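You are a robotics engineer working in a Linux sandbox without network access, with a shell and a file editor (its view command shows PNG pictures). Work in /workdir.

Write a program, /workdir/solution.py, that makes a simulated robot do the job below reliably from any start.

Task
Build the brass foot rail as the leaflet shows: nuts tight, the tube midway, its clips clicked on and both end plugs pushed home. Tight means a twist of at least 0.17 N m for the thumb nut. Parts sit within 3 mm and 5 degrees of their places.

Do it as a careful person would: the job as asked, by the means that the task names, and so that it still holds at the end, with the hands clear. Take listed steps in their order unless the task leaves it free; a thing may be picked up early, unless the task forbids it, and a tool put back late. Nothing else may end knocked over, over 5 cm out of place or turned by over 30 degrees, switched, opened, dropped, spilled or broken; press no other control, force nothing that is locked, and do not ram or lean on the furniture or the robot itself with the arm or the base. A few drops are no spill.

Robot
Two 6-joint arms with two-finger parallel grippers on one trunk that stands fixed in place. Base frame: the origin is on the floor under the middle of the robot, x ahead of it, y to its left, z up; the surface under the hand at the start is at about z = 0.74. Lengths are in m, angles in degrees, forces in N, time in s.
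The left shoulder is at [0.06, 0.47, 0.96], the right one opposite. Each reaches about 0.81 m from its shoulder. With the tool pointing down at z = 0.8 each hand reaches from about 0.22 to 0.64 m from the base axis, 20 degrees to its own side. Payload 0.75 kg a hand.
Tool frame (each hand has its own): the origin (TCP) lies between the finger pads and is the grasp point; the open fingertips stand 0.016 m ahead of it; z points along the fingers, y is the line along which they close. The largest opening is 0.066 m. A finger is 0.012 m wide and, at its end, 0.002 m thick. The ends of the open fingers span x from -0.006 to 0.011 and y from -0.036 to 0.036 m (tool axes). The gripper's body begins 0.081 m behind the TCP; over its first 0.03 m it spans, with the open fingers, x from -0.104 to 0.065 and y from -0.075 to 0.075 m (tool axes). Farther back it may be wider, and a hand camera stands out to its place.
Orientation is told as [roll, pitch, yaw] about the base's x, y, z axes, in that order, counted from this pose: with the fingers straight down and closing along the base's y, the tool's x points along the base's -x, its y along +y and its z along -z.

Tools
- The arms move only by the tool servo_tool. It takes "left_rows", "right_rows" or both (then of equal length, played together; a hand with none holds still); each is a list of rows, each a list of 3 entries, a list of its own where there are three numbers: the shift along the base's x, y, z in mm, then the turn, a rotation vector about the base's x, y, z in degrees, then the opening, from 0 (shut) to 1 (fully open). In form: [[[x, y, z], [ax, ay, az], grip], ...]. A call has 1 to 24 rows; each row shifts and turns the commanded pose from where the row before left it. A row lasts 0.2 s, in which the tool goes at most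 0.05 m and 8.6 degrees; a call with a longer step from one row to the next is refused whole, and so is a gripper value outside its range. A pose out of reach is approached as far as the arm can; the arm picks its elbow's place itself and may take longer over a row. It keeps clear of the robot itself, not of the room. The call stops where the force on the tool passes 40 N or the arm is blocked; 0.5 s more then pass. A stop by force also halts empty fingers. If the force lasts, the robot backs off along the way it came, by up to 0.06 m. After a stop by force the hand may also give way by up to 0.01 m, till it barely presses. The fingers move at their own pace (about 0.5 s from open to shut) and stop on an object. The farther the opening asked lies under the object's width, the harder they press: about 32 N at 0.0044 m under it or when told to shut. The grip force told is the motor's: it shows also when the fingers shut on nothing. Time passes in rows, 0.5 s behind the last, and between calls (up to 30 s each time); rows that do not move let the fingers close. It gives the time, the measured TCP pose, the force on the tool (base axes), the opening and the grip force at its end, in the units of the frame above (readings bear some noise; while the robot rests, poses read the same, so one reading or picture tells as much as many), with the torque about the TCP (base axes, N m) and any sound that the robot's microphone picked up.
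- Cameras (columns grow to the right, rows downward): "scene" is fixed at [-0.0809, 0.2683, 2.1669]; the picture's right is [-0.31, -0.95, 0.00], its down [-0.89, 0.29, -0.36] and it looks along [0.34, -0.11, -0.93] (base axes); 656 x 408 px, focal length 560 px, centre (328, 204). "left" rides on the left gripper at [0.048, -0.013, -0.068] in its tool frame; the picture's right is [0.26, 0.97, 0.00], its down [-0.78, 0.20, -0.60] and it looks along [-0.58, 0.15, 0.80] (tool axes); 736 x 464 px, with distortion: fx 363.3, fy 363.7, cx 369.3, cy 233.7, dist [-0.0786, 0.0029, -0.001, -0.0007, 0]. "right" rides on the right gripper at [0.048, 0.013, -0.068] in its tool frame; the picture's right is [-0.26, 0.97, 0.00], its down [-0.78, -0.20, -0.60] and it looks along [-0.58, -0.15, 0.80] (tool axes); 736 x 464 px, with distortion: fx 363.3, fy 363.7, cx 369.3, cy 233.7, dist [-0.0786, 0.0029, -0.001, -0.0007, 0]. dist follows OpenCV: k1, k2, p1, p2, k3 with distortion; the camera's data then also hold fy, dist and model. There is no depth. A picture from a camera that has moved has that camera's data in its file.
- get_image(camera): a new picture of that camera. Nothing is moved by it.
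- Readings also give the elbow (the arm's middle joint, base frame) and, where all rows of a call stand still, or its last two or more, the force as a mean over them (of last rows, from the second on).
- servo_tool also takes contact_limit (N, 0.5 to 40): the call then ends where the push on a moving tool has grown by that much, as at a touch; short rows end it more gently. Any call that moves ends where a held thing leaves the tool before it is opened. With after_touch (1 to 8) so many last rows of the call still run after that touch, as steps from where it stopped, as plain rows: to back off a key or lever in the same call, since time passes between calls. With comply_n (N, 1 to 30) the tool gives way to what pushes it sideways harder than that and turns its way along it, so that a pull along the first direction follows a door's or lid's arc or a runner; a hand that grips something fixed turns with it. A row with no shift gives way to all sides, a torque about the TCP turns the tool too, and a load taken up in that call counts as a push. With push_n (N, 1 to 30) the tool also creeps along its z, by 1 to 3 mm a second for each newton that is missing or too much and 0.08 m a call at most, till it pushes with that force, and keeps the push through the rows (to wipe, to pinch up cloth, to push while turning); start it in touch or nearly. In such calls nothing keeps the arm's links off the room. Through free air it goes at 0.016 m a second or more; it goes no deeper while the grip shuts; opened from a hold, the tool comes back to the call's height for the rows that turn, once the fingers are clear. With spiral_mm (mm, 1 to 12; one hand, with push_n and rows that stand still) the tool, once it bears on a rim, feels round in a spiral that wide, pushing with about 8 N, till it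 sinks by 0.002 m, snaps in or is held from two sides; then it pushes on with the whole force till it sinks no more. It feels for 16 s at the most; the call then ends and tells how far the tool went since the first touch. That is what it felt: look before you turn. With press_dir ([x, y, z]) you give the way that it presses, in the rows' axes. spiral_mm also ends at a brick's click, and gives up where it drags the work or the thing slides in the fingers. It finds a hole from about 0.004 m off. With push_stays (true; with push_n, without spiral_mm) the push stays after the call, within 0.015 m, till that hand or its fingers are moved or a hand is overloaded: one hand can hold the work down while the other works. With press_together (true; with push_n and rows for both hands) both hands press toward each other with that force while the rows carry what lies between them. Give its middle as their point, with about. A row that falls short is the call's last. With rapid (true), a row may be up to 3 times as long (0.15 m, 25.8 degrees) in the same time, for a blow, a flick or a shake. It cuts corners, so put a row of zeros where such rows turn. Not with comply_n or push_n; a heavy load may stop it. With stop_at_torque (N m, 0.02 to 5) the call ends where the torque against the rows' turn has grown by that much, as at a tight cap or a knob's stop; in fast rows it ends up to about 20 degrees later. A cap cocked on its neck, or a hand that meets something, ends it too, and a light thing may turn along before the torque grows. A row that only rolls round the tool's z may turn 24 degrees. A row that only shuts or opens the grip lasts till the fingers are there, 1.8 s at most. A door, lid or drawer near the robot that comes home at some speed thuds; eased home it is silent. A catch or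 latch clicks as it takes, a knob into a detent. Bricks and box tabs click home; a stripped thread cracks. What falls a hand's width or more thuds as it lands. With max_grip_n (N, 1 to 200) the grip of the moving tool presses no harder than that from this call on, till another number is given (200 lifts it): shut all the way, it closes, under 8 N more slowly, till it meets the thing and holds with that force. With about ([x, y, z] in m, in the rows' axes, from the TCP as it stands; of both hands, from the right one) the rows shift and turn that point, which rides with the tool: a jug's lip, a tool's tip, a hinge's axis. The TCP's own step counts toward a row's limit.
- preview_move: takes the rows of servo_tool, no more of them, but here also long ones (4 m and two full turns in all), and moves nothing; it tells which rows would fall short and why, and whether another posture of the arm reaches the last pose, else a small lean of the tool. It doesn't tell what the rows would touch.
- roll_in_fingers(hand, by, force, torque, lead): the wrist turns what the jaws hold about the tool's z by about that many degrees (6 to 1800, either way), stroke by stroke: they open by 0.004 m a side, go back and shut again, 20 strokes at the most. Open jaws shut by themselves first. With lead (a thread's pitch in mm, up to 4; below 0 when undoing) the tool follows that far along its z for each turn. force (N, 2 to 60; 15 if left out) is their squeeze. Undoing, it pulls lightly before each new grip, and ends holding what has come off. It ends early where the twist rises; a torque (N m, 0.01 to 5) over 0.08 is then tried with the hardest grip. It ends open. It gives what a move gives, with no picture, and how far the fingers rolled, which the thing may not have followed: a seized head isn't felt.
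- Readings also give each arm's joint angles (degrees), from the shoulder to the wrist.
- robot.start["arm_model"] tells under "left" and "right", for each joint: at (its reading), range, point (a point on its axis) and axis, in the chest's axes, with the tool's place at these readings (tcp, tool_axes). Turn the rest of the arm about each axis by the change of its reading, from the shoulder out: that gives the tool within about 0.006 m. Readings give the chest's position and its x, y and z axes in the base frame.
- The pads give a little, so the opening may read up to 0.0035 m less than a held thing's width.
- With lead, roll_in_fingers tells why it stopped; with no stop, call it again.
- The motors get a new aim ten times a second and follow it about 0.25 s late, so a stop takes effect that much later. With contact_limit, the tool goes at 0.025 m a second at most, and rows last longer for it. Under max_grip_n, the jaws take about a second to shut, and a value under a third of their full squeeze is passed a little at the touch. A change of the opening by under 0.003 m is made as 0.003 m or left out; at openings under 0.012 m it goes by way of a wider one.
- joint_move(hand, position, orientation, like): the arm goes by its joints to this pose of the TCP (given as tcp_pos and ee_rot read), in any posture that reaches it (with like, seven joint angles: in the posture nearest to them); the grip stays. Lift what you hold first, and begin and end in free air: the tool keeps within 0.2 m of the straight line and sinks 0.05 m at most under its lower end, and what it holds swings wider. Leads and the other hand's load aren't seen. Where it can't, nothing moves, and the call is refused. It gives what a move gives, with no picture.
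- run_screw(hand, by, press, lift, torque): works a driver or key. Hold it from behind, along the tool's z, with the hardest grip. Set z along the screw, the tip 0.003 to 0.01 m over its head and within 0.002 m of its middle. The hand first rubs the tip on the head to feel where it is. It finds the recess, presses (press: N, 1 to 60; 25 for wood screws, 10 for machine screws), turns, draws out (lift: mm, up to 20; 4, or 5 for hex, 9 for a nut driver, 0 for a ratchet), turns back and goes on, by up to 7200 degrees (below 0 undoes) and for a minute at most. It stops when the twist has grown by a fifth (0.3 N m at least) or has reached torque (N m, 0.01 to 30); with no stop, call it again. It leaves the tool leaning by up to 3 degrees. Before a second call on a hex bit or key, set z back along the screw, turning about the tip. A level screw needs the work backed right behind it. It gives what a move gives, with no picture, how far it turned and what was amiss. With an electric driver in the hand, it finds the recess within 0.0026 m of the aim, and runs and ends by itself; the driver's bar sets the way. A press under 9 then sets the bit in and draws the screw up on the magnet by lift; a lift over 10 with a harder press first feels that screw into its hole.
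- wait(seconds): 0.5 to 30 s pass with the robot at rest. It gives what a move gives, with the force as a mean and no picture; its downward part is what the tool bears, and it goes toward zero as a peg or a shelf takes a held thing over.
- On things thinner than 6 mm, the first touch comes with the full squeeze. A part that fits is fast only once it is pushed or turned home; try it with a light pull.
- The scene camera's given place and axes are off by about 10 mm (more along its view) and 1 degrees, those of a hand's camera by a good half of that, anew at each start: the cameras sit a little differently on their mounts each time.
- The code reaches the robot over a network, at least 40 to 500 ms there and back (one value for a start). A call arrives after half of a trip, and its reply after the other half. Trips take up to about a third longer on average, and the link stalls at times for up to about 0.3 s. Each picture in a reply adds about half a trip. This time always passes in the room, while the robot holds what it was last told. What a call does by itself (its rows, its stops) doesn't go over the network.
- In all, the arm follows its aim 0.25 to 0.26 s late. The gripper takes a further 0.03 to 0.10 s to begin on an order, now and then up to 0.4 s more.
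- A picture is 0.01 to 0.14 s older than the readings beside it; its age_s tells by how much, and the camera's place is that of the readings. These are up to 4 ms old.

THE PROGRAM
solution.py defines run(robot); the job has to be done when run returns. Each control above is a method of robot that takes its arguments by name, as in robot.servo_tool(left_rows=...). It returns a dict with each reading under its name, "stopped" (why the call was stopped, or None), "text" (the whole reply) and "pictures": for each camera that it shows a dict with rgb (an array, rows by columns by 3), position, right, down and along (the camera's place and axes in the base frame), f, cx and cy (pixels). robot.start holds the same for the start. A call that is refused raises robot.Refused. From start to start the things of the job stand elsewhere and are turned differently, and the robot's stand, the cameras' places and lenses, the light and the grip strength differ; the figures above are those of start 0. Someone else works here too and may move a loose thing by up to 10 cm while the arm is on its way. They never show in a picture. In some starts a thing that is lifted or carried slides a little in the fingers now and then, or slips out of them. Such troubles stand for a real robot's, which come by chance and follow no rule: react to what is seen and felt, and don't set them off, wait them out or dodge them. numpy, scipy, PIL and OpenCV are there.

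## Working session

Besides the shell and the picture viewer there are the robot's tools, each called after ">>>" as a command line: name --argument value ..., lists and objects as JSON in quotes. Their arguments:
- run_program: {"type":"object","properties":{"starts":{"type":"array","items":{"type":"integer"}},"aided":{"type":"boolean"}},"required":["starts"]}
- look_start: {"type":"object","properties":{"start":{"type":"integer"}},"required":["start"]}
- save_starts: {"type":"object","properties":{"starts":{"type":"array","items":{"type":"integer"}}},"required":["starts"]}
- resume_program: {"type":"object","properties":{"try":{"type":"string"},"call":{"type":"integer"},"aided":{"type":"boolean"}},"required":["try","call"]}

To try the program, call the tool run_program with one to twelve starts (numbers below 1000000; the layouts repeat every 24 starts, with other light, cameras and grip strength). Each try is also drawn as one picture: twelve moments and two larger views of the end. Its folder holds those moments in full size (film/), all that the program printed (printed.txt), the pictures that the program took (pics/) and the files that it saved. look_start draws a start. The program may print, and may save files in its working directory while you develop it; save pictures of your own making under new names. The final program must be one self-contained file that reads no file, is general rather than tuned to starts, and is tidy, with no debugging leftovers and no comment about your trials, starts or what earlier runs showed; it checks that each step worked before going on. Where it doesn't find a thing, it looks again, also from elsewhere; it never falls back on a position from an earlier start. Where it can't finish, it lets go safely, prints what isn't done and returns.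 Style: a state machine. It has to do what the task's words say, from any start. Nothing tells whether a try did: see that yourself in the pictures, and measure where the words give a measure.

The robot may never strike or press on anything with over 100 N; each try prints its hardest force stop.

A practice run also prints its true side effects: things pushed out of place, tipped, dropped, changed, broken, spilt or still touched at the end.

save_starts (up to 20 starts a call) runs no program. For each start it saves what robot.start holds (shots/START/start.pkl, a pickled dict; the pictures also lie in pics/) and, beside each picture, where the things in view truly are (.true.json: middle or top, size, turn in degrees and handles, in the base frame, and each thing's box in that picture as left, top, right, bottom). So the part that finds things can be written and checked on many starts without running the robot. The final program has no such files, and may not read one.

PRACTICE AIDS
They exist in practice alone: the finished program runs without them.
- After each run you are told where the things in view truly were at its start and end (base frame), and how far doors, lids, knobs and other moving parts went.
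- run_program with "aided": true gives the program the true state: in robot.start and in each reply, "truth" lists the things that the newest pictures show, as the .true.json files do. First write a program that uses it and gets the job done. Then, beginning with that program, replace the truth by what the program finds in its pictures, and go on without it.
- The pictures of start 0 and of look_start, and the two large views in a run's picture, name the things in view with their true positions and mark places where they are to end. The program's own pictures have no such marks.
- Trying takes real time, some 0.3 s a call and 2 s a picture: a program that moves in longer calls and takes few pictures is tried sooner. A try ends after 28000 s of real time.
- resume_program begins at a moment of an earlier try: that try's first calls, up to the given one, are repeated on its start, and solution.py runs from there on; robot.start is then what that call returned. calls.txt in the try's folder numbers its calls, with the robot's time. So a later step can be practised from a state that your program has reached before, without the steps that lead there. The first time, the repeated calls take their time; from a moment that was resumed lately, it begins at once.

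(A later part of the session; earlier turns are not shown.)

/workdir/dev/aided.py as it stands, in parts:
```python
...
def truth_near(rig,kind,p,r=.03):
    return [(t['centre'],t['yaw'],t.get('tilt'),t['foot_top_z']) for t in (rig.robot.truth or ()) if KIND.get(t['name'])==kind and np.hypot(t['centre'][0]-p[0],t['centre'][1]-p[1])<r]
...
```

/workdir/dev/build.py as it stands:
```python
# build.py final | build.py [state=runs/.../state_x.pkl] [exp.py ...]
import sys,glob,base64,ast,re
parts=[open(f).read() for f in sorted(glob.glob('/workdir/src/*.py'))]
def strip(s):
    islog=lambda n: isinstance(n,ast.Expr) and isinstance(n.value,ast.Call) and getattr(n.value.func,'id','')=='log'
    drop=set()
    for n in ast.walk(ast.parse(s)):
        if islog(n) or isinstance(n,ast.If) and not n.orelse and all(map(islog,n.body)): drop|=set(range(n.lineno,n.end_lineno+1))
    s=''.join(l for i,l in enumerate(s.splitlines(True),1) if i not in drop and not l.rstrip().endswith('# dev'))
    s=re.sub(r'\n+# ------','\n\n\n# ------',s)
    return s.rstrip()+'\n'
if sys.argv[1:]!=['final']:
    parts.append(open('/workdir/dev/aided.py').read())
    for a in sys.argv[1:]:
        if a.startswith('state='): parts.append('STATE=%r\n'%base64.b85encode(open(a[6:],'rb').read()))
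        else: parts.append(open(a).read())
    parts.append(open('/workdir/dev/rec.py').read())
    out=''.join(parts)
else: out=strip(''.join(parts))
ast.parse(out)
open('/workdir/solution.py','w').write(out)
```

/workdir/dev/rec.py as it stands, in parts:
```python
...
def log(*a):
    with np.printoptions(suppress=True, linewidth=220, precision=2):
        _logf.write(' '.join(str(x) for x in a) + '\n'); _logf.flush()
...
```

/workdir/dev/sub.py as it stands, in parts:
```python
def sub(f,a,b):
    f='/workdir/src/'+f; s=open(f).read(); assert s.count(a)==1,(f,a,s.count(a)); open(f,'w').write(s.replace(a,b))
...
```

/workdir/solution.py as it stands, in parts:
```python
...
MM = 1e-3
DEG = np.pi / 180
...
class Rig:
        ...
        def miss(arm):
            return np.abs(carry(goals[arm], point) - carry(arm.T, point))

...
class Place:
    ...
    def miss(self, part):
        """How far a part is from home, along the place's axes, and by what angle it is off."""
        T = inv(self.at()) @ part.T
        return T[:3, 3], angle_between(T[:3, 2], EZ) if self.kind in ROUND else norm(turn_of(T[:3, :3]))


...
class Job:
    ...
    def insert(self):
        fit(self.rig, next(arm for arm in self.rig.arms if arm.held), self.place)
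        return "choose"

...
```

```bash
cd /workdir && cp -r src dev/src_1520 && cat src/90_job.py && cat src/80_tube.py
```

```text
# ---------------------------------------------------------------- the job

class Job:
    """The state machine: each state is a method that gives the name of the next one."""

    def __init__(self, robot):
        self.rig, self.places, self.place, self.leg = Rig(robot), [], None, None
        self.clearings, self.relays, self.setbacks, self.most_done = 0, 0, 0, 0

    def places_of(self, kind):
        return [place for place in self.places if place.kind == kind]

    def find_board(self):
        rig = self.rig
        calibrate_cameras(rig)
        for look in (find_big_things, survey):
            look(rig)
            if unseen(rig):
                raise Trouble(f"the {unseen(rig)[0]} can't be seen")
        for tube in rig.loose("tube"):
            rig.obstacles.append(Part(rig.model, "tube rests"))
            rig.obstacles[-1].put(flat_pose(*tube.p[:2], TABLE_Z, yaw_of(tube.T)), [0] * 6)
        self.places = lay_out(rig)
        return "find_parts"

    def find_parts(self):
        rig = self.rig
        if "tube" in missing(rig):
            park(rig, *rig.arms)
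            find_big_things(rig)
        empty = [(place, place.at(0.7 * place.short)) for place in self.places if place.part is None]
        search(rig, 20 * np.sin(self.setbacks), [(place.kind, T) for place, T in empty])
        for place, T in empty:
            for part in [part for part in rig.loose(place.kind) if apart(place.kind, part.T, T) < 6 * MM][:1]:
                place.fill(part)
        return "clear"

    def clear(self):
        move = plan_clearing(self.rig, self.places) if self.clearings < 16 else None
        if move is None:
            return "choose"
        self.clearings += 1
        log('clearing', type(move).__name__, move.part.kind, move.part.p, move.arm.name, round(move.cost, 1))
        if isinstance(move, Drag):
            draw_nearer(self.rig, move)
        else:
            self.leg = move
            grasp(self.rig, move)
            put_down(self.rig, move.arm, move.rest)
        return "find_parts"

    def clips_on(self):
        return sum(place.finished for place in self.places_of("clip"))

    def choose(self):
        if self.clips_on() > self.rig.clicks:
            for place in self.places_of("clip"):
                place.finished, place.tries = False, 0
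        self.leg = None
        for place in self.places:
            self.place = place
            if place.part is None:
                return "lay" if place.kind == "tube" else "fetch"
            if place.kind in ("nut", "clip") and not place.finished and place.tries < 5:
                return "tighten" if place.kind == "nut" else "snap"
        return "leave" if all(place.finished for place in self.places_of("plug")) else "press"

    def fetch(self):
        rig, place = self.rig, self.place
        if place.kind == "plug":
            view_ends(rig, place.host)
            check_tube(rig, place.host, 10)
        self.leg = leg = plan_leg(rig, place)
        if leg is None:
            for part in rig.loose(place.kind):
                part.sure = False
            rig.dropped.add(place.kind)
            raise Trouble(f"no {place.kind} can be picked up")
        log('leg', place.kind, leg.part.p, leg.arm.name, leg.hold.lean, round(leg.hold.width * 1e3), round(leg.cost, 1), None if leg.rest is None else leg.rest[:3, 3])
        grasp(rig, leg)
        if leg.rest is None:
            return "insert"
        put_down(rig, leg.arm, leg.rest)
        self.relays += 1
        if self.relays % 5 == 0:
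            raise Trouble(f"the {place.kind} gets no nearer to its place")
        return "fetch" if leg.part in rig.parts else "find_parts"

    def insert(self):
        fit(self.rig, next(arm for arm in self.rig.arms if arm.held), self.place)
        return "choose"

    def tighten(self):
        self.place.tries += 1
        tighten_nut(self.rig, self.place)
        self.place.finished = True
        return "choose"

    def snap(self):
        self.place.tries += 1
        press_clip(self.rig, self.place)
        if self.rig.clicks <= self.clips_on():
            raise Trouble("the clip did not click")
        self.place.finished = True
        return "choose"

    def lay(self):
        if not self.rig.ready("tube"):
            raise Trouble("the tube can't be seen")
        lay_tube(self.rig, self.place)
        return "choose"

    def press(self):
        press_plugs(self.rig, self.places_of("tube")[0], self.places_of("plug"))
        return "inspect"

    def inspect(self):
        rig, tube, plugs = self.rig, self.places_of("tube")[0], self.places_of("plug")
        view_ends(rig, tube)
        off = check_tube(rig, tube)
        seams = [check_place(rig, arm, place) for arm, place in zip((rig.right, rig.left), plugs)]
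        tube.finished = abs(off) < 1.5 * MM
        for place in plugs:
            place.finished = tube.finished and max(seams) < 1.5 * MM
        if not plugs[0].finished:
            raise Trouble("the tube is not midway, or a plug is not home")
        return "choose"

    def recover(self):
        for arm in self.rig.arms:
            arm.adrift = True
        free_hands(self.rig, self.setbacks % 3 > 0)
        return "find_parts" if self.places else "find_board"

    def leave(self):
        free_hands(self.rig, False)
        park(self.rig, *self.rig.arms)
        return None

    def step(self, state):
        """Runs one state; after too many setbacks with no gain the job is given up."""
        done = sum((place.part is not None) + place.finished for place in self.places)
        if done > self.most_done:
            self.most_done, self.relays, self.setbacks = done, 0, 0
        try:
            return getattr(self, state)()
        except Exception as trouble:
            if not isinstance(trouble, Trouble): log('Traceback', __import__('traceback').format_exc())
            print(f"{state}: {trouble}")
            if self.leg is not None:
                self.rig.failed.append((self.leg.arm, self.leg.hold.lean, self.leg.hold.width))
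            self.leg, self.setbacks = None, self.setbacks + 1
            return "recover" if self.setbacks < 9 else "leave" if self.setbacks < 12 else None

    def report(self):
        left = [place.kind for place in self.places if not place.finished] if self.places else list(KIT)
        print("not done: " + ", ".join(left) if left else "the foot rail is built")


def free_hands(rig, with_choice):
    """Draws the hands back from whatever they are at, and sets down what they hold: on a chosen spot, or just below."""
    for arm in rig.arms:
        if arm.held is None:
            if rig.room().finger_gap(arm.T, arm.width) < 0.015:
                withdraw(rig, arm, 0 * EZ)
        elif with_choice and arm.held.kind != "tube":
            rig.glide(arm, shifted(arm.T, EZ * 0.02), push=0 * EZ)
            put_aside(rig, arm)
        else:
            let_go(rig)


def run(robot):
    job, state = Job(robot), "find_board"
    while state:
        state = job.step(state)
    job.report()


# ---------------------------------------------------------------- the tube, its clips and its plugs

def tube_holds(rig, tube, seat):
    """For each arm, the best hold near its end of the tube, both where it lies and on its seat."""
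    room, holds = rig.room(tube), {}
    for arm in rig.arms:
        best = np.inf, None
        for x, roll, lean in itertools.product((188, 200, 172), range(0, 51, 10), (0, 10, 20, 30, 40)):
            hold = Hold((arm.side * x, 0, 0), -arm.side * EY, 38, -lean, (roll / 45) ** 2 + abs(x - 188) / 15, -4)
            hold.tool = pose(EZ * TUBE_RADIUS, turn(-EX * roll * DEG)) @ hold.tool
            poses = [T @ hold.tool for T in (tube.T, seat)]
            cost = hold.cost + sum(strain(arm, T) + strain(arm, shifted(T, EZ * 0.035)) + 0.3 * strain(arm, backed(T, 0.055)) for T in poses)
            if cost < best[0] and room.finger_gap(poses[0], hold.opening) > 2 * MM:
                cost += crowding(room, poses + [backed(T, 0.025) for T in poses], hold.opening)
                best = min(best, (cost, hold), key=lambda option: option[0])
        if best[1] is None:
            raise Trouble("a hand can't get at the tube")
        holds[arm] = best[1]
        log('  tube hold', arm.name, round(best[0], 1), best[1].lean, best[1].tool[:3, 3] / MM, best[1].tool[:3, 2])
    return holds


def grasp_tube(rig, tube, seat):
    if tube.T[:3, 0] @ seat[:3, 0] < 0:
        tube.base = tube.base @ pose(R=turn(EZ * np.pi))
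    holds = tube_holds(rig, tube, seat)

    def poses(back):
        return {arm: backed(tube.T @ hold.tool, back) for arm, hold in holds.items()}

    rig.travel(poses(0.055), Arm.OPENING - 0.008)
    tube.loosen([3, 3, 0.5, 0, 0, 0.5])
    before = tube.T
    shares = [observe(rig, rig.picture(arm)).get(tube, 0) for arm in rig.arms]
    log('  tube seen', shares, gap(before, tube.T) / U)
    if min(shares) < 0.25:
        if tube in rig.parts:
            rig.forget(tube)
        raise Trouble("the tube is not where it was")
    if norm(gap(before, tube.T)[:3]) > 0.01:
        raise Trouble("the tube lies otherwise than thought")
    rig.glide_all(poses(0.03))
    rig.settle(poses(0.03), (1.5, 1.5, 2.5), tries=3)
    rig.glide_all(poses(0))
    rig.settle(poses(0), (1, 1, 1.2), tries=3)
    rig.set_grip(0, *rig.arms)
    log('  width', [arm.width for arm in rig.arms], [gap(T, arm.T) / U for arm, T in poses(0).items()])
    if any(abs(arm.width + 0.0015 - 2 * TUBE_RADIUS) > 0.005 for arm in rig.arms):
        rig.set_grip(holds[rig.left].opening, *rig.arms)
        raise Trouble("the fingers missed the tube")
    for arm, hold in holds.items():
        hold.tool = inv(tube.T) @ arm.T
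        arm.held, arm.hold, arm.weight = tube, hold, WEIGHT["tube"] / 2


def move_tube(rig, way, push=None, speed=0.4):
    """Carries the tube in both hands through some poses."""
    tube, pushes = rig.left.held, None if push is None else dict.fromkeys(rig.arms, push)
    way = [between(A, B, share) for A, B in zip([tube.T] + way, way)
           for share in np.linspace(0, 1, 2 + int(norm(gap(A, B)[3:]) / 0.1))[1:]]
    try:
        rig.play(rig.lines({arm: [T @ arm.hold.tool for T in way] for arm in rig.arms}, pushes=pushes, rest=2), speed)
    finally:
        if tube in rig.parts:
            misses = [arm.p - (way[-1] @ arm.hold.tool)[:3, 3] for arm in rig.arms]
            tube.put(shifted(way[-1], np.mean(misses, 0)), [2, 2, 2, 0.3, 0.3, 0.3])


def lay_tube(rig, place):
    tube = rig.loose("tube")[0]
    grasp_tube(rig, tube, place.at())
    over = place.at(0.036)
    move_tube(rig, [shifted(tube.T, EZ * (over[2, 3] - tube.p[2])), over])
    for out in (0.024, 0.01):
        tube.loosen([2, 3, 2, 0.3, 0, 0.3])
        for arm in rig.arms:
            rig.measure(rig.picture(arm), [tube] + rig.fitted_near(arm.p))
        log('  tube over', gap(place.at(), tube.T) / U)
        for arm in rig.arms:
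            arm.hold.tool = inv(tube.T) @ arm.T
        move_tube(rig, [place.at(out)])
        if norm(place.miss(tube)[0][:2]) < 2.5 * MM:
            break
    for arm in rig.arms:
        arm.weight = 0.0
    move_tube(rig, [place.at()], -EZ, 0.2)
    log('  tube down', gap(place.at(), tube.T) / U)
    place.part, rig.left.held, rig.right.held = tube, None, None
    tube.put(place.home, [2, 0.5, 0.5, 0, 0.1, 0.1], rig.board)
    rig.set_grip(rig.left.hold.opening, *rig.arms)
    rig.glide_all({arm: backed(arm.T, 0.055) for arm in rig.arms}, rest=2)
    check_tube(rig, place)


def check_tube(rig, place, slide=4):
    """Measures the tube in its saddles by both cameras, allowing for a slide in mm; gives how far it lies off midway."""
    tube = place.part
    tube.loosen([slide, 0.3, 0.5, 0, 0.1, 0.1])
    shares = [rig.measure(rig.picture(arm), rig.fitted_near(arm.p, 0.15))[tube] for arm in rig.arms]
    miss, angle = place.miss(tube)
    log('  check tube', shares, miss / MM, angle / DEG, truth_near(rig, 'tube', tube.p))
    if max(shares) < 0.25 or norm(miss[1:]) > 3 * MM or abs(miss[0]) > 0.06:
        if all(part.is_loose for part in rig.parts if part.kind == "clip"):
            place.part, place.finished = None, False
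            rig.forget(tube)
        raise Trouble("the tube is not in its saddles")
    return miss[0]


def press_clip(rig, place):
    """Presses a clip down by the shut fingertips till it clicks."""
    room = rig.room(place.part)
    stances = list(itertools.product(range(-30, 31, 10), range(9, 50, 3), (0, 180)))
    hooks = {arm: best_hook(arm, room, carry(place.at(MM), EZ * CLIP_TOP), stances, 0) for arm in rig.arms}
    arm = min(hooks, key=lambda arm: hooks[arm][0])
    if hooks[arm][1] is None:
        raise Trouble("no hand can press the clip")
    relation = inv(place.at()) @ hooks[arm][1]
    park(rig, rig.other(arm))
    rig.travel({arm: backed(hooks[arm][1], 0.05)}, 0)
    out = check_place(rig, arm, place)
    T, clicks = place.at() @ relation, rig.clicks
    rig.glide(arm, shifted(T, EZ * (out + 0.005)))
    rig.settle({arm: shifted(T, EZ * (out + 0.005))}, (1, 1, 2), FINGERTIP.mean(0), tries=4)
    for force in (2, 8, 12, 16, 20, 24, 28):
        stopped = rig.glide(arm, T, push=-EZ * force, speed=0.25, rest=2, may_stop=True)
        log('  press', hooks[arm][2], force, gap(T, arm.T) / U, arm.force, 'offset', norm(gap(arm.linkage.forward(arm.command), arm.linkage.forward(arm.q))[:3]))
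        if stopped or rig.clicks > clicks or norm(gap(T, arm.T)[:3]) > 0.012:
            break
    rig.glide(arm, shifted(T, EZ * 0.01), push=0 * EZ)
    rig.glide(arm, backed(arm.T, 0.045), push=0 * EZ)
    rig.anchor(arm)
    check_place(rig, arm, place)


def plug_pushers(rig, plugs):
    """For each arm, its plug's place and the pose, in that place's frame, of the shut fingertips on the plug's cap."""
    room, pushers = rig.room(plugs[0].base, *[place.part for place in plugs]), {}
    for arm, place in zip((rig.right, rig.left), plugs):
        holds = [Hold((0, 0, PLUG_HEIGHT / MM), EY, 0, lean, abs(lean) / 20, 8.3) for lean in (0, 8, -8, 16, -16, 24, -24)]
        options = [(best_reach(arm, room, "plug", place.at(), hold, place.axis * 0.02, MM), hold.cost) for hold in holds]
        (_, T), _ = min(options, key=lambda option: option[0][0] + option[1])
        if T is None:
            raise Trouble("a hand can't get at its end plug")
        pushers[arm] = place, inv(place.at()) @ T
    return pushers


def press_plugs(rig, tube_place, plugs):
    """Presses both plugs home against each other, then slides the tube midway between the fingertips."""
    pushers = plug_pushers(rig, plugs)

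    def poses(out=0.0):
        return {arm: place.at(out) @ relation for arm, (place, relation) in pushers.items()}

    def pushes(force):
        return {arm: -place.axis * force for arm, (place, _) in pushers.items()}

    def off_midway():
        return np.mean([arm.p - T[:3, 3] for arm, T in poses().items()], 0) @ along + tube_place.miss(tube_place.part)[0][0]

    along = rig.board.T[:3, 0]
    rig.travel(poses(0.045), 0)
    tube_place.part.loosen([2, 0, 0, 0, 0, 0])
    out = max([check_place(rig, arm, place) for arm, (place, _) in pushers.items()])
    rig.glide_all(poses(max(out, 0) + 0.005))
    rig.settle(poses(max(out, 0) + 0.005), (1, 2, 1), FINGERTIP.mean(0), tries=4)
    goals = {arm: shifted(T, -along * tube_place.miss(tube_place.part)[0][0]) for arm, T in poses().items()}
    for force in (3, 8, 13, 18, 24):
        commands = {arm: arm.command_for(arm.q, 0, push) for arm, push in pushes(force).items()}
        if max(norm(gap(arm.linkage.forward(q), arm.linkage.forward(arm.q))[:3]) for arm, q in commands.items()) > 0.05:
            break
        stopped = rig.glide_all(goals, pushes=pushes(force), speed=0.25, rest=2, may_stop=True)
        log('  press', force, [gap(T, arm.T)[:3] / MM for arm, T in goals.items()], [arm.force for arm in goals])
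        if stopped or max(norm(np.cross(arm.p - T[:3, 3], along)) for arm, T in goals.items()) > 0.01:
            break
    extra = 0.0
    for _ in range(7):
        rig.glide_all({arm: shifted(T, along * extra) for arm, T in goals.items()}, pushes=pushes(4), speed=0.2, rest=2)
        log('  shift', extra / MM, off_midway() / MM)
        if abs(off_midway()) < 0.6 * MM:
            break
        extra = np.clip(extra - off_midway(), -0.02, 0.02)
    tube_place.part.base = shifted(tube_place.part.base, EX * (off_midway() - tube_place.miss(tube_place.part)[0][0]))
    rig.glide_all(poses(0.03), pushes=pushes(0), speed=0.3)
    for arm, (place, _) in pushers.items():
        place.part.put(inv(place.base.T) @ place.at(), [1, 0.3, 0.3, 0.3, 0.3, 0.3], place.base)
        arm.adrift = True


def view_ends(rig, place):
    """Points both cameras down at the tube's ends."""
    ends = {arm: carry(place.at(), (arm.side * (TUBE_HALF - 0.03), 0, TUBE_RADIUS)) for arm in rig.arms}
    views = {arm: view_of(rig, arm, x, y, 0.19, 0, z) for arm, (x, y, z) in ends.items()}
    rig.travel({arm: view_of(rig, arm, *ends[arm][:2], 0.3) if T is None else T for arm, T in views.items()}, Arm.OPENING)
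```

```bash
cd /workdir && python3 - <<'E'
import sys; sys.path.insert(0,'dev')
from sub import sub
sub('80_tube.py','''    miss, angle = place.miss(tube)
    log('  check tube', shares, miss / MM, angle / DEG, truth_near(rig, 'tube', tube.p))''','''    miss = place.miss(tube)[0]
    log('  check tube', shares, miss / MM, place.miss(tube)[1] / DEG, truth_near(rig, 'tube', tube.p))''')
E
cp src/80_tube.py dev/src_1520/; python3 dev/build.py && python3 -c "import ast;ast.parse(open('solution.py').read())" && cat dev/aided.py | head -80
```

```text
import time, pickle, zlib, base64, io
U = np.repeat([MM, DEG], 3)
KIND={'oak block':'block','rail bracket':'bracket','brass tube':'tube','end plug':'plug','thumb nut':'nut','saddle clip':'clip'}
def truth_near(rig,kind,p,r=.03):
    return [(t['centre'],t['yaw'],t.get('tilt'),t['foot_top_z']) for t in (rig.robot.truth or ()) if KIND.get(t['name'])==kind and np.hypot(t['centre'][0]-p[0],t['centre'][1]-p[1])<r]
class _P(pickle.Pickler):
    def persistent_id(s,o):
        if isinstance(o,type) and o.__name__ in ('Job','Rig','Arm','Frame','Part','Model','Place','Hold','Linkage','Lag','Leg'): return ('C',o.__name__)
        if isinstance(o,Shape): return ('S',[k for k,v in SHAPES.items() if v is o][0])
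        if isinstance(o,Rec): return ('R',0)
def save_state(job,state):
    rig=job.rig; rig.reply={k:v for k,v in rig.reply.items() if k not in ('pictures','truth')}
    b=io.BytesIO(); _P(b).dump((job,state,rig.robot.n)); open(f'state_{rig.robot.n}.pkl','wb').write(zlib.compress(b.getvalue()))
def load_state(robot,blob):
    class L(pickle.Unpickler):
        def persistent_load(s,i): return {'C':globals(),'S':SHAPES,'R':[robot]}[i[0]][i[1]]
    job,state,robot.n=L(io.BytesIO(zlib.decompress(blob))).load(); return job,state
CAP=2900
def drive(job,state,until=lambda job,state:False):
    t0=job.rig.reply['clock']
    while state and not until(job,state) and job.rig.reply['clock']<t0+CAP:
        if state!='choose':
            save_state(job,state); log(f'== {state} {job.place.kind+str(job.places.index(job.place)) if job.place in job.places else ""} call {job.rig.robot.n} clock {job.rig.reply["clock"]:.0f} cpu {time.process_time():.0f} n {len(job.rig.model.x)}')
        state=job.step(state)
    if state: save_state(job,state); log('== end at',state,'call',job.rig.robot.n)
    return state
def begin(robot):
    return load_state(robot,base64.b85decode(STATE)) if 'STATE' in globals() else (Job(robot),'find_board')
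def run(robot):
    job,state=begin(robot); drive(job,state); job.report()
_adopt=adopt
def adopt(rig,pictures,options,least):
    part=_adopt(rig,pictures,options,least)
    if part: log('  new', part.kind, len(pictures), round(part.merit + .4, 2), carry(part.T, part.shape.middle) * 1e3, part.T[:3, 2], truth_near(rig, part.kind, part.p, .06))
    return part
```

>>> run_program --starts '[235,212,213,214,215,217,218,220,222,223,226,234]' --aided true

```text
start 235: the program ran to its end; ended at 2687 s after 1522 calls; force stops 0; side effects: none; picture: runs/044_start235/film.png
truly, at the start (base frame, m): oak block middle [0.39, 0.366, 0.749], turned -95.0 degrees; rail bracket middle [0.414, -0.427, 0.766], turned 90.0 degrees; oak block middle [0.623, 0.303, 0.749], turned -104.0 degrees; rail bracket middle [0.529, -0.367, 0.766], turned -7.0 degrees; brass tube middle [0.43, -0.03, 0.771], turned 180.0 degrees; end plug middle [0.755, -0.224, 0.762], turned 75.0 degrees; end plug middle [0.589, -0.441, 0.762], turned -164.0 degrees; thumb nut middle [0.534, 0.075, 0.746], turned -150.0 degrees; thumb nut middle [0.531, 0.136, 0.746], turned -153.0 degrees; thumb nut middle [0.378, 0.131, 0.746], turned 5.0 degrees; thumb nut middle [0.663, -0.279, 0.746], turned -46.0 degrees; saddle clip middle [0.534, 0.202, 0.757], turned -52.0 degrees; saddle clip middle [0.501, 0.399, 0.757], turned 41.0 degrees
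truly, at the end (base frame, m): oak block middle [0.61, -0.165, 0.771], turned -90.0 degrees; rail bracket middle [0.609, 0.106, 0.807], turned 90.0 degrees; oak block middle [0.61, 0.106, 0.771], turned -90.0 degrees; rail bracket middle [0.609, -0.166, 0.807], turned -90.0 degrees; brass tube middle [0.609, -0.03, 0.832], turned 0.0 degrees; end plug middle [0.609, -0.247, 0.832], turned -180.0 degrees; end plug middle [0.609, 0.186, 0.832], turned 0.0 degrees; thumb nut middle [0.61, 0.055, 0.792], turned 175.0 degrees; thumb nut middle [0.61, 0.155, 0.792], turned 104.0 degrees; saddle clip middle [0.609, 0.106, 0.84], turned -90.0 degrees; saddle clip middle [0.609, -0.166, 0.84], turned -90.0 degrees

start 212: the program ran to its end; ended at 1554 s after 756 calls; force stops 0; side effects: none; picture: runs/044_start212/film.png
truly, at the start (base frame, m): oak block middle [0.4, 0.55, 0.749], turned -145.0 degrees; rail bracket middle [0.293, -0.368, 0.766], turned -2.0 degrees; oak block middle [0.338, 0.373, 0.749], turned 27.0 degrees; rail bracket middle [0.56, -0.27, 0.766], turned -132.0 degrees; brass tube middle [0.33, 0.07, 0.771], turned 180.0 degrees; end plug middle [0.615, -0.08, 0.762], turned -85.0 degrees; end plug middle [0.456, -0.212, 0.762], turned -68.0 degrees; thumb nut middle [0.55, 0.339, 0.746], turned 5.0 degrees; thumb nut middle [0.43, 0.007, 0.746], turned 28.0 degrees; thumb nut middle [0.418, 0.122, 0.746], turned 82.0 degrees; thumb nut middle [0.664, -0.202, 0.746], turned 179.0 degrees; saddle clip middle [0.484, 0.392, 0.757], turned -123.0 degrees; saddle clip middle [0.474, 0.332, 0.757], turned -100.0 degrees; leaflet middle [0.728, 0.183, 0.873], turned -88.0 degrees
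truly, at the end (base frame, m): oak block middle [0.509, -0.064, 0.771], turned -90.0 degrees; rail bracket middle [0.51, 0.205, 0.807], turned -90.0 degrees; oak block middle [0.511, 0.205, 0.771], turned -90.0 degrees; rail bracket middle [0.509, -0.065, 0.807], turned -90.0 degrees; brass tube middle [0.51, 0.07, 0.832], turned -8.0 degrees; end plug middle [0.51, -0.147, 0.832], turned 180.0 degrees; end plug middle [0.51, 0.286, 0.832], turned 0.0 degrees; thumb nut middle [0.51, -0.015, 0.792], turned 14.0 degrees; thumb nut middle [0.51, -0.115, 0.792], turned 57.0 degrees; thumb nut middle [0.51, 0.155, 0.792], turned 52.0 degrees; thumb nut middle [0.51, 0.255, 0.792], turned 86.0 degrees; saddle clip middle [0.509, -0.065, 0.84], turned 90.0 degrees; saddle clip middle [0.51, 0.205, 0.84], turned -90.0 degrees

start 213: the program ran to its end; ended at 1346 s after 716 calls; force stops 0; side effects: none; picture: runs/044_start213/film.png
truly, at the start (base frame, m): oak block middle [0.341, 0.434, 0.749], turned -100.0 degrees; rail bracket middle [0.308, -0.304, 0.766], turned -50.0 degrees; oak block middle [0.537, 0.351, 0.749], turned -167.0 degrees; rail bracket middle [0.517, -0.248, 0.766], turned -125.0 degrees; brass tube middle [0.33, 0.07, 0.771], turned 180.0 degrees; end plug middle [0.595, -0.051, 0.762], turned 148.0 degrees; end plug middle [0.666, -0.379, 0.762], turned 39.0 degrees; thumb nut middle [0.619, 0.048, 0.746], turned 165.0 degrees; thumb nut middle [0.388, 0.041, 0.746], turned -69.0 degrees; thumb nut middle [0.399, -0.047, 0.746], turned 94.0 degrees; thumb nut middle [0.275, 0.074, 0.746], turned -68.0 degrees; saddle clip middle [0.408, 0.166, 0.757], turned -40.0 degrees; saddle clip middle [0.545, 0.454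, 0.757], turned -12.0 degrees
truly, at the end (base frame, m): oak block middle [0.509, -0.064, 0.771], turned -90.0 degrees; rail bracket middle [0.509, -0.064, 0.807], turned 90.0 degrees; oak block middle [0.509, 0.205, 0.771], turned 90.0 degrees; rail bracket middle [0.509, 0.206, 0.807], turned -90.0 degrees; brass tube middle [0.509, 0.07, 0.832], turned 0.0 degrees; end plug middle [0.509, -0.146, 0.832], turned 0.0 degrees; end plug middle [0.509, 0.286, 0.832], turned -180.0 degrees; saddle clip middle [0.509, 0.206, 0.84], turned -90.0 degrees; saddle clip middle [0.509, -0.064, 0.84], turned -90.0 degrees

start 214: the program ran to its end; ended at 1773 s after 891 calls; force stops 0; side effects: none; picture: runs/044_start214/film.png
truly, at the start (base frame, m): oak block middle [0.364, 0.398, 0.749], turned -99.0 degrees; rail bracket middle [0.417, -0.206, 0.766], turned -2.0 degrees; oak block middle [0.443, 0.532, 0.749], turned -15.0 degrees; rail bracket middle [0.591, -0.231, 0.766], turned -163.0 degrees; brass tube middle [0.33, 0.07, 0.771], turned 180.0 degrees; end plug middle [0.606, -0.058, 0.762], turned 32.0 degrees; end plug middle [0.575, -0.329, 0.762], turned 52.0 degrees; thumb nut middle [0.377, 0.251, 0.746], turned 175.0 degrees; thumb nut middle [0.273, 0.303, 0.746], turned 167.0 degrees; thumb nut middle [0.258, 0.187, 0.746], turned 45.0 degrees; thumb nut middle [0.402, 0.032, 0.746], turned -69.0 degrees; saddle clip middle [0.481, 0.365, 0.757], turned 69.0 degrees; saddle clip middle [0.571, 0.457, 0.757], turned -110.0 degrees
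truly, at the end (base frame, m): oak block middle [0.509, 0.206, 0.771], turned -90.0 degrees; rail bracket middle [0.509, -0.066, 0.807], turned 90.0 degrees; oak block middle [0.51, -0.064, 0.771], turned 90.0 degrees; rail bracket middle [0.509, 0.206, 0.807], turned -90.0 degrees; brass tube middle [0.509, 0.069, 0.832], turned 0.0 degrees; end plug middle [0.509, 0.286, 0.832], turned -180.0 degrees; end plug middle [0.509, -0.147, 0.832], turned 0.0 degrees; saddle clip middle [0.509, 0.206, 0.84], turned -90.0 degrees; saddle clip middle [0.509, -0.066, 0.84], turned 90.0 degrees

start 215: the program ran to its end; ended at 1679 s after 797 calls; force stops 0; side effects: none; picture: runs/044_start215/film.png
truly, at the start (base frame, m): oak block middle [0.342, 0.397, 0.749], turned -84.0 degrees; rail bracket middle [0.331, -0.26, 0.766], turned 4.0 degrees; oak block middle [0.685, 0.373, 0.749], turned 142.0 degrees; rail bracket middle [0.404, -0.099, 0.766], turned -94.0 degrees; brass tube middle [0.33, 0.07, 0.771], turned 180.0 degrees; end plug middle [0.564, -0.196, 0.762], turned -24.0 degrees; end plug middle [0.505, -0.346, 0.762], turned 138.0 degrees; thumb nut middle [0.273, 0.299, 0.746], turned 177.0 degrees; thumb nut middle [0.437, 0.287, 0.746], turned -110.0 degrees; thumb nut middle [0.277, 0.018, 0.746], turned -44.0 degrees; thumb nut middle [0.589, -0.019, 0.746], turned -104.0 degrees; saddle clip middle [0.499, 0.365, 0.757], turned -131.0 degrees; saddle clip middle [0.424, 0.45, 0.757], turned -105.0 degrees; leaflet middle [0.749, 0.056, 0.873], turned -85.0 degrees
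truly, at the end (base frame, m): oak block middle [0.509, 0.206, 0.771], turned -90.0 degrees; rail bracket middle [0.509, 0.206, 0.807], turned -90.0 degrees; oak block middle [0.509, -0.064, 0.771], turned 90.0 degrees; rail bracket middle [0.509, -0.065, 0.807], turned -90.0 degrees; brass tube middle [0.509, 0.07, 0.832], turned -1.0 degrees; end plug middle [0.509, 0.286, 0.832], turned 0.0 degrees; end plug middle [0.51, -0.147, 0.832], turned -180.0 degrees; saddle clip middle [0.509, 0.206, 0.84], turned 91.0 degrees; saddle clip middle [0.509, -0.065, 0.84], turned 90.0 degrees

start 217: the program ran to its end; ended at 1600 s after 729 calls; force stops 0; side effects: none; picture: runs/044_start217/film.png
truly, at the start (base frame, m): oak block middle [0.303, 0.236, 0.749], turned -103.0 degrees; rail bracket middle [0.385, -0.436, 0.766], turned -131.0 degrees; oak block middle [0.68, 0.263, 0.749], turned 65.0 degrees; rail bracket middle [0.591, -0.26, 0.766], turned 92.0 degrees; brass tube middle [0.33, -0.13, 0.771], turned 180.0 degrees; end plug middle [0.695, -0.419, 0.762], turned -55.0 degrees; end plug middle [0.589, -0.46, 0.762], turned 131.0 degrees; thumb nut middle [0.272, -0.131, 0.746], turned 173.0 degrees; thumb nut middle [0.434, -0.025, 0.746], turned 12.0 degrees; thumb nut middle [0.385, -0.303, 0.746], turned 61.0 degrees; thumb nut middle [0.39, -0.021, 0.746], turned -111.0 degrees; saddle clip middle [0.396, 0.189, 0.757], turned -173.0 degrees; saddle clip middle [0.419, 0.272, 0.757], turned 134.0 degrees
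truly, at the end (base frame, m): oak block middle [0.509, -0.265, 0.771], turned 90.0 degrees; rail bracket middle [0.509, -0.266, 0.807], turned -90.0 degrees; oak block middle [0.509, 0.006, 0.771], turned -90.0 degrees; rail bracket middle [0.509, 0.006, 0.807], turned 90.0 degrees; brass tube middle [0.509, -0.13, 0.832], turned 1.0 degrees; end plug middle [0.509, -0.347, 0.832], turned 180.0 degrees; end plug middle [0.51, 0.086, 0.832], turned -180.0 degrees; thumb nut middle [0.51, -0.215, 0.792], turned -158.0 degrees; thumb nut middle [0.51, -0.045, 0.792], turned 40.0 degrees; thumb nut middle [0.51, 0.055, 0.792], turned -164.0 degrees; saddle clip middle [0.509, 0.006, 0.84], turned -90.0 degrees; saddle clip middle [0.509, -0.266, 0.84], turned -90.0 degrees

start 218: the program ran to its end; ended at 1473 s after 713 calls; force stops 0; side effects: none; picture: runs/044_start218/film.png
truly, at the start (base frame, m): oak block middle [0.326, 0.455, 0.749], turned 113.0 degrees; rail bracket middle [0.449, -0.229, 0.766], turned 75.0 degrees; oak block middle [0.502, 0.378, 0.749], turned 70.0 degrees; rail bracket middle [0.328, -0.254, 0.766], turned 72.0 degrees; brass tube middle [0.33, 0.07, 0.771], turned 180.0 degrees; end plug middle [0.581, -0.042, 0.762], turned -64.0 degrees; end plug middle [0.449, -0.358, 0.762], turned -28.0 degrees; thumb nut middle [0.266, 0.194, 0.746], turned -82.0 degrees; thumb nut middle [0.275, -0.018, 0.746], turned 13.0 degrees; thumb nut middle [0.576, 0.133, 0.746], turned 53.0 degrees; thumb nut middle [0.387, 0.011, 0.746], turned 61.0 degrees; saddle clip middle [0.427, 0.212, 0.757], turned 56.0 degrees; saddle clip middle [0.671, 0.495, 0.757], turned -96.0 degrees
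truly, at the end (base frame, m): oak block middle [0.509, -0.064, 0.771], turned -90.0 degrees; rail bracket middle [0.449, -0.229, 0.766], turned 75.0 degrees; oak block middle [0.509, 0.205, 0.771], turned -90.0 degrees; rail bracket middle [0.328, -0.254, 0.766], turned 72.0 degrees; brass tube middle [0.33, 0.07, 0.771], turned 180.0 degrees; end plug middle [0.453, -0.425, 0.762], turned 101.0 degrees; end plug middle [0.449, -0.358, 0.762], turned -28.0 degrees; thumb nut middle [0.266, 0.194, 0.746], turned -82.0 degrees; thumb nut middle [0.275, -0.018, 0.746], turned 13.0 degrees; thumb nut middle [0.609, 0.149, 0.746], turned 59.0 degrees; thumb nut middle [0.387, 0.011, 0.746], turned 61.0 degrees; saddle clip middle [0.427, 0.212, 0.757], turned 56.0 degrees; saddle clip middle [0.671, 0.495, 0.757], turned -96.0 degrees

start 220: the program ran to its end; ended at 1673 s after 888 calls; force stops 0; side effects: none; picture: runs/044_start220/film.png
truly, at the start (base frame, m): oak block middle [0.348, 0.383, 0.749], turned -83.0 degrees; rail bracket middle [0.326, -0.321, 0.766], turned -80.0 degrees; oak block middle [0.502, 0.324, 0.749], turned 85.0 degrees; rail bracket middle [0.459, -0.265, 0.766], turned -75.0 degrees; brass tube middle [0.38, 0.02, 0.771], turned -180.0 degrees; end plug middle [0.488, -0.123, 0.762], turned -152.0 degrees; end plug middle [0.617, -0.481, 0.762], turned -42.0 degrees; thumb nut middle [0.638, -0.052, 0.746], turned -129.0 degrees; thumb nut middle [0.657, -0.136, 0.746], turned 158.0 degrees; thumb nut middle [0.329, 0.141, 0.746], turned -108.0 degrees; thumb nut middle [0.32, -0.108, 0.746], turned 112.0 degrees; saddle clip middle [0.441, 0.042, 0.757], turned -22.0 degrees; saddle clip middle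 [0.554, 0.454, 0.757], turned 147.0 degrees
truly, at the end (base frame, m): oak block middle [0.56, 0.155, 0.771], turned 90.0 degrees; rail bracket middle [0.559, 0.156, 0.807], turned 90.0 degrees; oak block middle [0.561, -0.114, 0.771], turned 90.0 degrees; rail bracket middle [0.559, -0.116, 0.807], turned -90.0 degrees; brass tube middle [0.559, 0.02, 0.832], turned 1.0 degrees; end plug middle [0.559, 0.236, 0.832], turned 0.0 degrees; end plug middle [0.559, -0.197, 0.832], turned 0.0 degrees; thumb nut middle [0.56, 0.205, 0.792], turned 154.0 degrees; thumb nut middle [0.56, 0.105, 0.792], turned -125.0 degrees; thumb nut middle [0.56, -0.165, 0.792], turned 137.0 degrees; saddle clip middle [0.559, -0.116, 0.84], turned -90.0 degrees; saddle clip middle [0.559, 0.156, 0.84], turned 90.0 degrees

start 222: the program ran to its end; ended at 1906 s after 1126 calls; force stops 0; side effects: none; picture: runs/044_start222/film.png
truly, at the start (base frame, m): oak block middle [0.41, 0.335, 0.749], turned -20.0 degrees; rail bracket middle [0.354, -0.374, 0.766], turned 58.0 degrees; oak block middle [0.449, 0.455, 0.749], turned 157.0 degrees; rail bracket middle [0.523, -0.269, 0.766], turned 13.0 degrees; brass tube middle [0.38, 0.02, 0.771], turned 180.0 degrees; end plug middle [0.64, -0.273, 0.762], turned -34.0 degrees; end plug middle [0.465, -0.415, 0.762], turned -134.0 degrees; thumb nut middle [0.457, -0.058, 0.746], turned -55.0 degrees; thumb nut middle [0.33, 0.158, 0.746], turned 42.0 degrees; thumb nut middle [0.476, -0.19, 0.746], turned 163.0 degrees; thumb nut middle [0.627, -0.081, 0.746], turned 146.0 degrees; saddle clip middle [0.526, 0.293, 0.757], turned -169.0 degrees; saddle clip middle [0.6, 0.39, 0.757], turned -176.0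 degrees
truly, at the end (base frame, m): oak block middle [0.559, -0.116, 0.771], turned -90.0 degrees; rail bracket middle [0.559, -0.116, 0.807], turned -90.0 degrees; oak block middle [0.561, 0.155, 0.771], turned -90.0 degrees; rail bracket middle [0.56, 0.155, 0.807], turned 90.0 degrees; brass tube middle [0.56, 0.021, 0.832], turned 3.0 degrees; end plug middle [0.56, 0.237, 0.832], turned 180.0 degrees; end plug middle [0.559, -0.195, 0.832], turned 180.0 degrees; thumb nut middle [0.56, 0.205, 0.792], turned -105.0 degrees; thumb nut middle [0.56, -0.165, 0.792], turned 149.0 degrees; saddle clip middle [0.559, -0.116, 0.84], turned 90.0 degrees; saddle clip middle [0.56, 0.155, 0.84], turned -90.0 degrees

start 223: the program ran to its end; ended at 2014 s after 1053 calls; force stops 0; side effects: none; picture: runs/044_start223/film.png
truly, at the start (base frame, m): oak block middle [0.344, 0.322, 0.749], turned 17.0 degrees; rail bracket middle [0.358, -0.424, 0.766], turned -93.0 degrees; oak block middle [0.497, 0.287, 0.749], turned -73.0 degrees; rail bracket middle [0.482, -0.407, 0.766], turned -71.0 degrees; brass tube middle [0.38, -0.08, 0.771], turned 180.0 degrees; end plug middle [0.639, -0.433, 0.762], turned -84.0 degrees; end plug middle [0.566, -0.543, 0.762], turned -17.0 degrees; thumb nut middle [0.441, -0.274, 0.746], turned 74.0 degrees; thumb nut middle [0.437, -0.03, 0.746], turned -112.0 degrees; thumb nut middle [0.584, -0.376, 0.746], turned -65.0 degrees; thumb nut middle [0.317, -0.307, 0.746], turned -101.0 degrees; saddle clip middle [0.693, 0.229, 0.757], turned -139.0 degrees; saddle clip middle [0.73, 0.344, 0.757], turned 14.0 degrees
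truly, at the end (base frame, m): oak block middle [0.561, -0.215, 0.771], turned 90.0 degrees; rail bracket middle [0.56, 0.054, 0.807], turned 89.0 degrees; oak block middle [0.56, 0.055, 0.771], turned -90.0 degrees; rail bracket middle [0.56, -0.215, 0.807], turned -89.0 degrees; brass tube middle [0.56, -0.08, 0.832], turned -1.0 degrees; end plug middle [0.56, -0.296, 0.832], turned -180.0 degrees; end plug middle [0.56, 0.137, 0.832], turned 180.0 degrees; thumb nut middle [0.56, 0.105, 0.792], turned -58.0 degrees; thumb nut middle [0.56, 0.005, 0.792], turned -137.0 degrees; thumb nut middle [0.56, -0.265, 0.792], turned -88.0 degrees; saddle clip middle [0.56, 0.054, 0.84], turned -91.0 degrees; saddle clip middle [0.56, -0.215, 0.84], turned -90.0 degrees

start 226: the program ran to its end; ended at 2927 s after 1378 calls; force stops 0; side effects: none; picture: runs/044_start226/film.png
truly, at the start (base frame, m): oak block middle [0.407, 0.362, 0.749], turned 87.0 degrees; rail bracket middle [0.644, -0.363, 0.766], turned 140.0 degrees; oak block middle [0.503, 0.306, 0.749], turned -96.0 degrees; rail bracket middle [0.392, -0.36, 0.766], turned -115.0 degrees; brass tube middle [0.43, -0.03, 0.771], turned 180.0 degrees; end plug middle [0.683, -0.202, 0.762], turned -1.0 degrees; end plug middle [0.63, -0.519, 0.762], turned 93.0 degrees; thumb nut middle [0.568, 0.215, 0.746], turned -159.0 degrees; thumb nut middle [0.496, -0.199, 0.746], turned -153.0 degrees; thumb nut middle [0.503, 0.2, 0.746], turned -27.0 degrees; thumb nut middle [0.51, -0.086, 0.746], turned -22.0 degrees; saddle clip middle [0.699, 0.307, 0.757], turned -172.0 degrees; saddle clip middle [0.699, 0.473, 0.757], turned 130.0 degrees
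truly, at the end (base frame, m): oak block middle [0.61, -0.164, 0.771], turned 90.0 degrees; rail bracket middle [0.61, -0.165, 0.807], turned 91.0 degrees; oak block middle [0.61, 0.106, 0.771], turned -91.0 degrees; rail bracket middle [0.61, 0.106, 0.807], turned -91.0 degrees; brass tube middle [0.61, -0.029, 0.832], turned 34.0 degrees; end plug middle [0.35, -0.03, 0.762], turned -166.0 degrees; end plug middle [0.61, -0.253, 0.832], turned -6.0 degrees; thumb nut middle [0.61, 0.055, 0.792], turned -82.0 degrees; thumb nut middle [0.61, 0.155, 0.792], turned -18.0 degrees; saddle clip middle [0.61, -0.165, 0.84], turned 90.0 degrees; saddle clip middle [0.61, 0.106, 0.84], turned 89.0 degrees

start 234: the program ran to its end; ended at 1555 s after 821 calls; force stops 0; side effects: none; picture: runs/044_start234/film.png
truly, at the start (base frame, m): oak block middle [0.337, 0.222, 0.749], turned -136.0 degrees; rail bracket middle [0.305, -0.511, 0.766], turned -115.0 degrees; oak block middle [0.723, 0.229, 0.749], turned 111.0 degrees; rail bracket middle [0.663, -0.554, 0.766], turned -2.0 degrees; brass tube middle [0.33, -0.13, 0.771], turned -180.0 degrees; end plug middle [0.548, -0.435, 0.762], turned -104.0 degrees; end plug middle [0.399, -0.485, 0.762], turned 33.0 degrees; thumb nut middle [0.264, 0.029, 0.746], turned 173.0 degrees; thumb nut middle [0.602, -0.071, 0.746], turned -96.0 degrees; thumb nut middle [0.614, -0.206, 0.746], turned 112.0 degrees; thumb nut middle [0.438, -0.086, 0.746], turned 54.0 degrees; saddle clip middle [0.447, 0.111, 0.757], turned 167.0 degrees; saddle clip middle [0.415, 0.34, 0.757], turned -28.0 degrees
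truly, at the end (base frame, m): oak block middle [0.511, -0.265, 0.771], turned 90.0 degrees; rail bracket middle [0.509, -0.266, 0.807], turned -90.0 degrees; oak block middle [0.509, 0.006, 0.771], turned 90.0 degrees; rail bracket middle [0.51, 0.006, 0.807], turned 89.0 degrees; brass tube middle [0.51, -0.129, 0.832], turned -1.0 degrees; end plug middle [0.51, -0.346, 0.832], turned 180.0 degrees; end plug middle [0.51, 0.087, 0.832], turned 180.0 degrees; thumb nut middle [0.51, 0.055, 0.792], turned 22.0 degrees; thumb nut middle [0.51, -0.215, 0.792], turned 111.0 degrees; saddle clip middle [0.51, 0.006, 0.84], turned 89.0 degrees; saddle clip middle [0.509, -0.266, 0.84], turned 89.0 degrees
```

```bash
cd /workdir && cat dev/ev.sh && dev/ev.sh 044 14 2>&1 | cut -c1-220
```

```text
#!/bin/bash
# ev.sh RUN: troubles, stops, sounds per start
for d in runs/$1_start*; do echo "--- $d $(grep '^==' $d/log.txt | tail -1 | cut -c1-60)"; awk '/^==/{st=$2" "$3" c"$5" t"$7} /^[a-z_]+: |Traceback|Error|^not done|^the foot|REFUSED/{print "  ["st"] "$0} /STOP/&&!/torque grew/{print "  ["st"] "substr($0,1,110)} /HEARD/&&!/snap/{print "  ["st"] "$0}' $d/log.txt | cut -c1-170 | head -${2:-12}; done
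--- runs/044_start212 == leave plug12 call 755 clock 1549 cpu 121 n 164
  [leave plug12 c755 t1549] the foot rail is built
--- runs/044_start213 == leave plug12 call 715 clock 1342 cpu 101 n 164
  [leave plug12 c715 t1342] the foot rail is built
--- runs/044_start214 == leave plug12 call 890 clock 1768 cpu 118 n 176
  [tighten nut4 c181 t308] tighten: the fingers lost the nut
  [insert plug11 c718 t1476] insert: the plug is not in its place
  [leave plug12 c890 t1768] the foot rail is built
--- runs/044_start215 == leave plug12 call 796 clock 1672 cpu 118 n 170
  [fetch nut5 c267 t548] fetch: the hand does not get to where it is sent
  [leave plug12 c796 t1672] the foot rail is built
--- runs/044_start217 == leave plug12 call 728 clock 1593 cpu 117 n 164
  [fetch plug12 c653 t1457] fetch: no plug can be picked up
  [leave plug12 c728 t1593] the foot rail is built
--- runs/044_start218 == leave block1 call 712 clock 1465 cpu 325 n 176
  [insert block1 c106 t219] insert: the block is not in its place
  [fetch block1 c197 t405] fetch: no block can be picked up
  [fetch block1 c271 t563] fetch: no block can be picked up
  [fetch block1 c349 t726] fetch: no block can be picked up
  [fetch block1 c435 t910] fetch: no block can be picked up
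  [fetch block1 c505 t1048] fetch: no block can be picked up
  [fetch block1 c577 t1192] fetch: no block can be picked up
  [fetch block1 c647 t1333] fetch: no block can be picked up
  [fetch block1 c712 t1465] fetch: no block can be picked up
  [leave block1 c712 t1465] not done: block, bracket, bracket, nut, nut, nut, nut, tube, clip, clip, plug, plug
--- runs/044_start220 == leave plug12 call 887 clock 1667 cpu 115 n 164
  [leave plug12 c887 t1667] the foot rail is built
--- runs/044_start222 == leave plug12 call 1125 clock 1901 cpu 120 n 176
  [fetch clip9 c884 t1541] fetch: the fingers missed the clip
  [leave plug12 c1125 t1901] the foot rail is built
--- runs/044_start223 == leave plug12 call 1052 clock 2007 cpu 125 n 176
  [fetch block0 c43 t78] fetch: the block is not where it was
  [insert plug11 c841 t1664] insert: the hand does not get to where it is sent
  [insert plug11 c892 t1745] insert: the hand does not get to where it is sent
  [leave plug12 c1052 t2007] the foot rail is built
--- runs/044_start226 == end at fetch call 1378
  [end at ccall t] not done: tube, plug, plug
--- runs/044_start234 == leave plug12 call 820 clock 1550 cpu 140 n 164
  [fetch block0 c54 t99] fetch: the block is not where it was
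  [leave plug12 c820 t1550] the foot rail is built
--- runs/044_start235 == leave plug12 call 1521 clock 2682 cpu 109 n 170
  [leave plug12 c1521 t2682] the foot rail is built
```

```bash
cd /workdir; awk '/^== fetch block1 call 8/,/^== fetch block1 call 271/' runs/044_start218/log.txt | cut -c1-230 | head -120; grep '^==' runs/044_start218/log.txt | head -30
```

```text
== find_board  call 0 clock 0 cpu 1 n 62
== find_parts  call 24 clock 44 cpu 16 n 146
== clear  call 49 clock 89 cpu 27 n 158
== find_parts  call 66 clock 127 cpu 32 n 158
== clear  call 66 clock 127 cpu 32 n 158
== find_parts  call 75 clock 160 cpu 47 n 164
== clear  call 75 clock 160 cpu 47 n 164
== fetch block0 call 75 clock 160 cpu 50 n 164
== insert block0 call 82 clock 176 cpu 51 n 164
== fetch block1 call 99 clock 206 cpu 53 n 164
== insert block1 call 106 clock 219 cpu 55 n 164
== recover block1 call 123 clock 249 cpu 57 n 164
== find_parts block1 call 123 clock 249 cpu 57 n 164
== clear block1 call 197 clock 405 cpu 88 n 176
== fetch block1 call 197 clock 405 cpu 90 n 176
== recover block1 call 197 clock 405 cpu 91 n 176
== find_parts block1 call 197 clock 405 cpu 91 n 176
== clear block1 call 271 clock 563 cpu 125 n 176
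== fetch block1 call 271 clock 563 cpu 128 n 176
== recover block1 call 271 clock 563 cpu 128 n 176
== find_parts block1 call 271 clock 563 cpu 128 n 176
== clear block1 call 349 clock 726 cpu 160 n 176
== fetch block1 call 349 clock 726 cpu 163 n 176
== recover block1 call 349 clock 726 cpu 163 n 176
== find_parts block1 call 349 clock 726 cpu 163 n 176
== clear block1 call 435 clock 910 cpu 196 n 176
== fetch block1 call 435 clock 910 cpu 198 n 176
== recover block1 call 435 clock 910 cpu 199 n 176
== find_parts block1 call 435 clock 910 cpu 199 n 176
== clear block1 call 505 clock 1048 cpu 226 n 176
```

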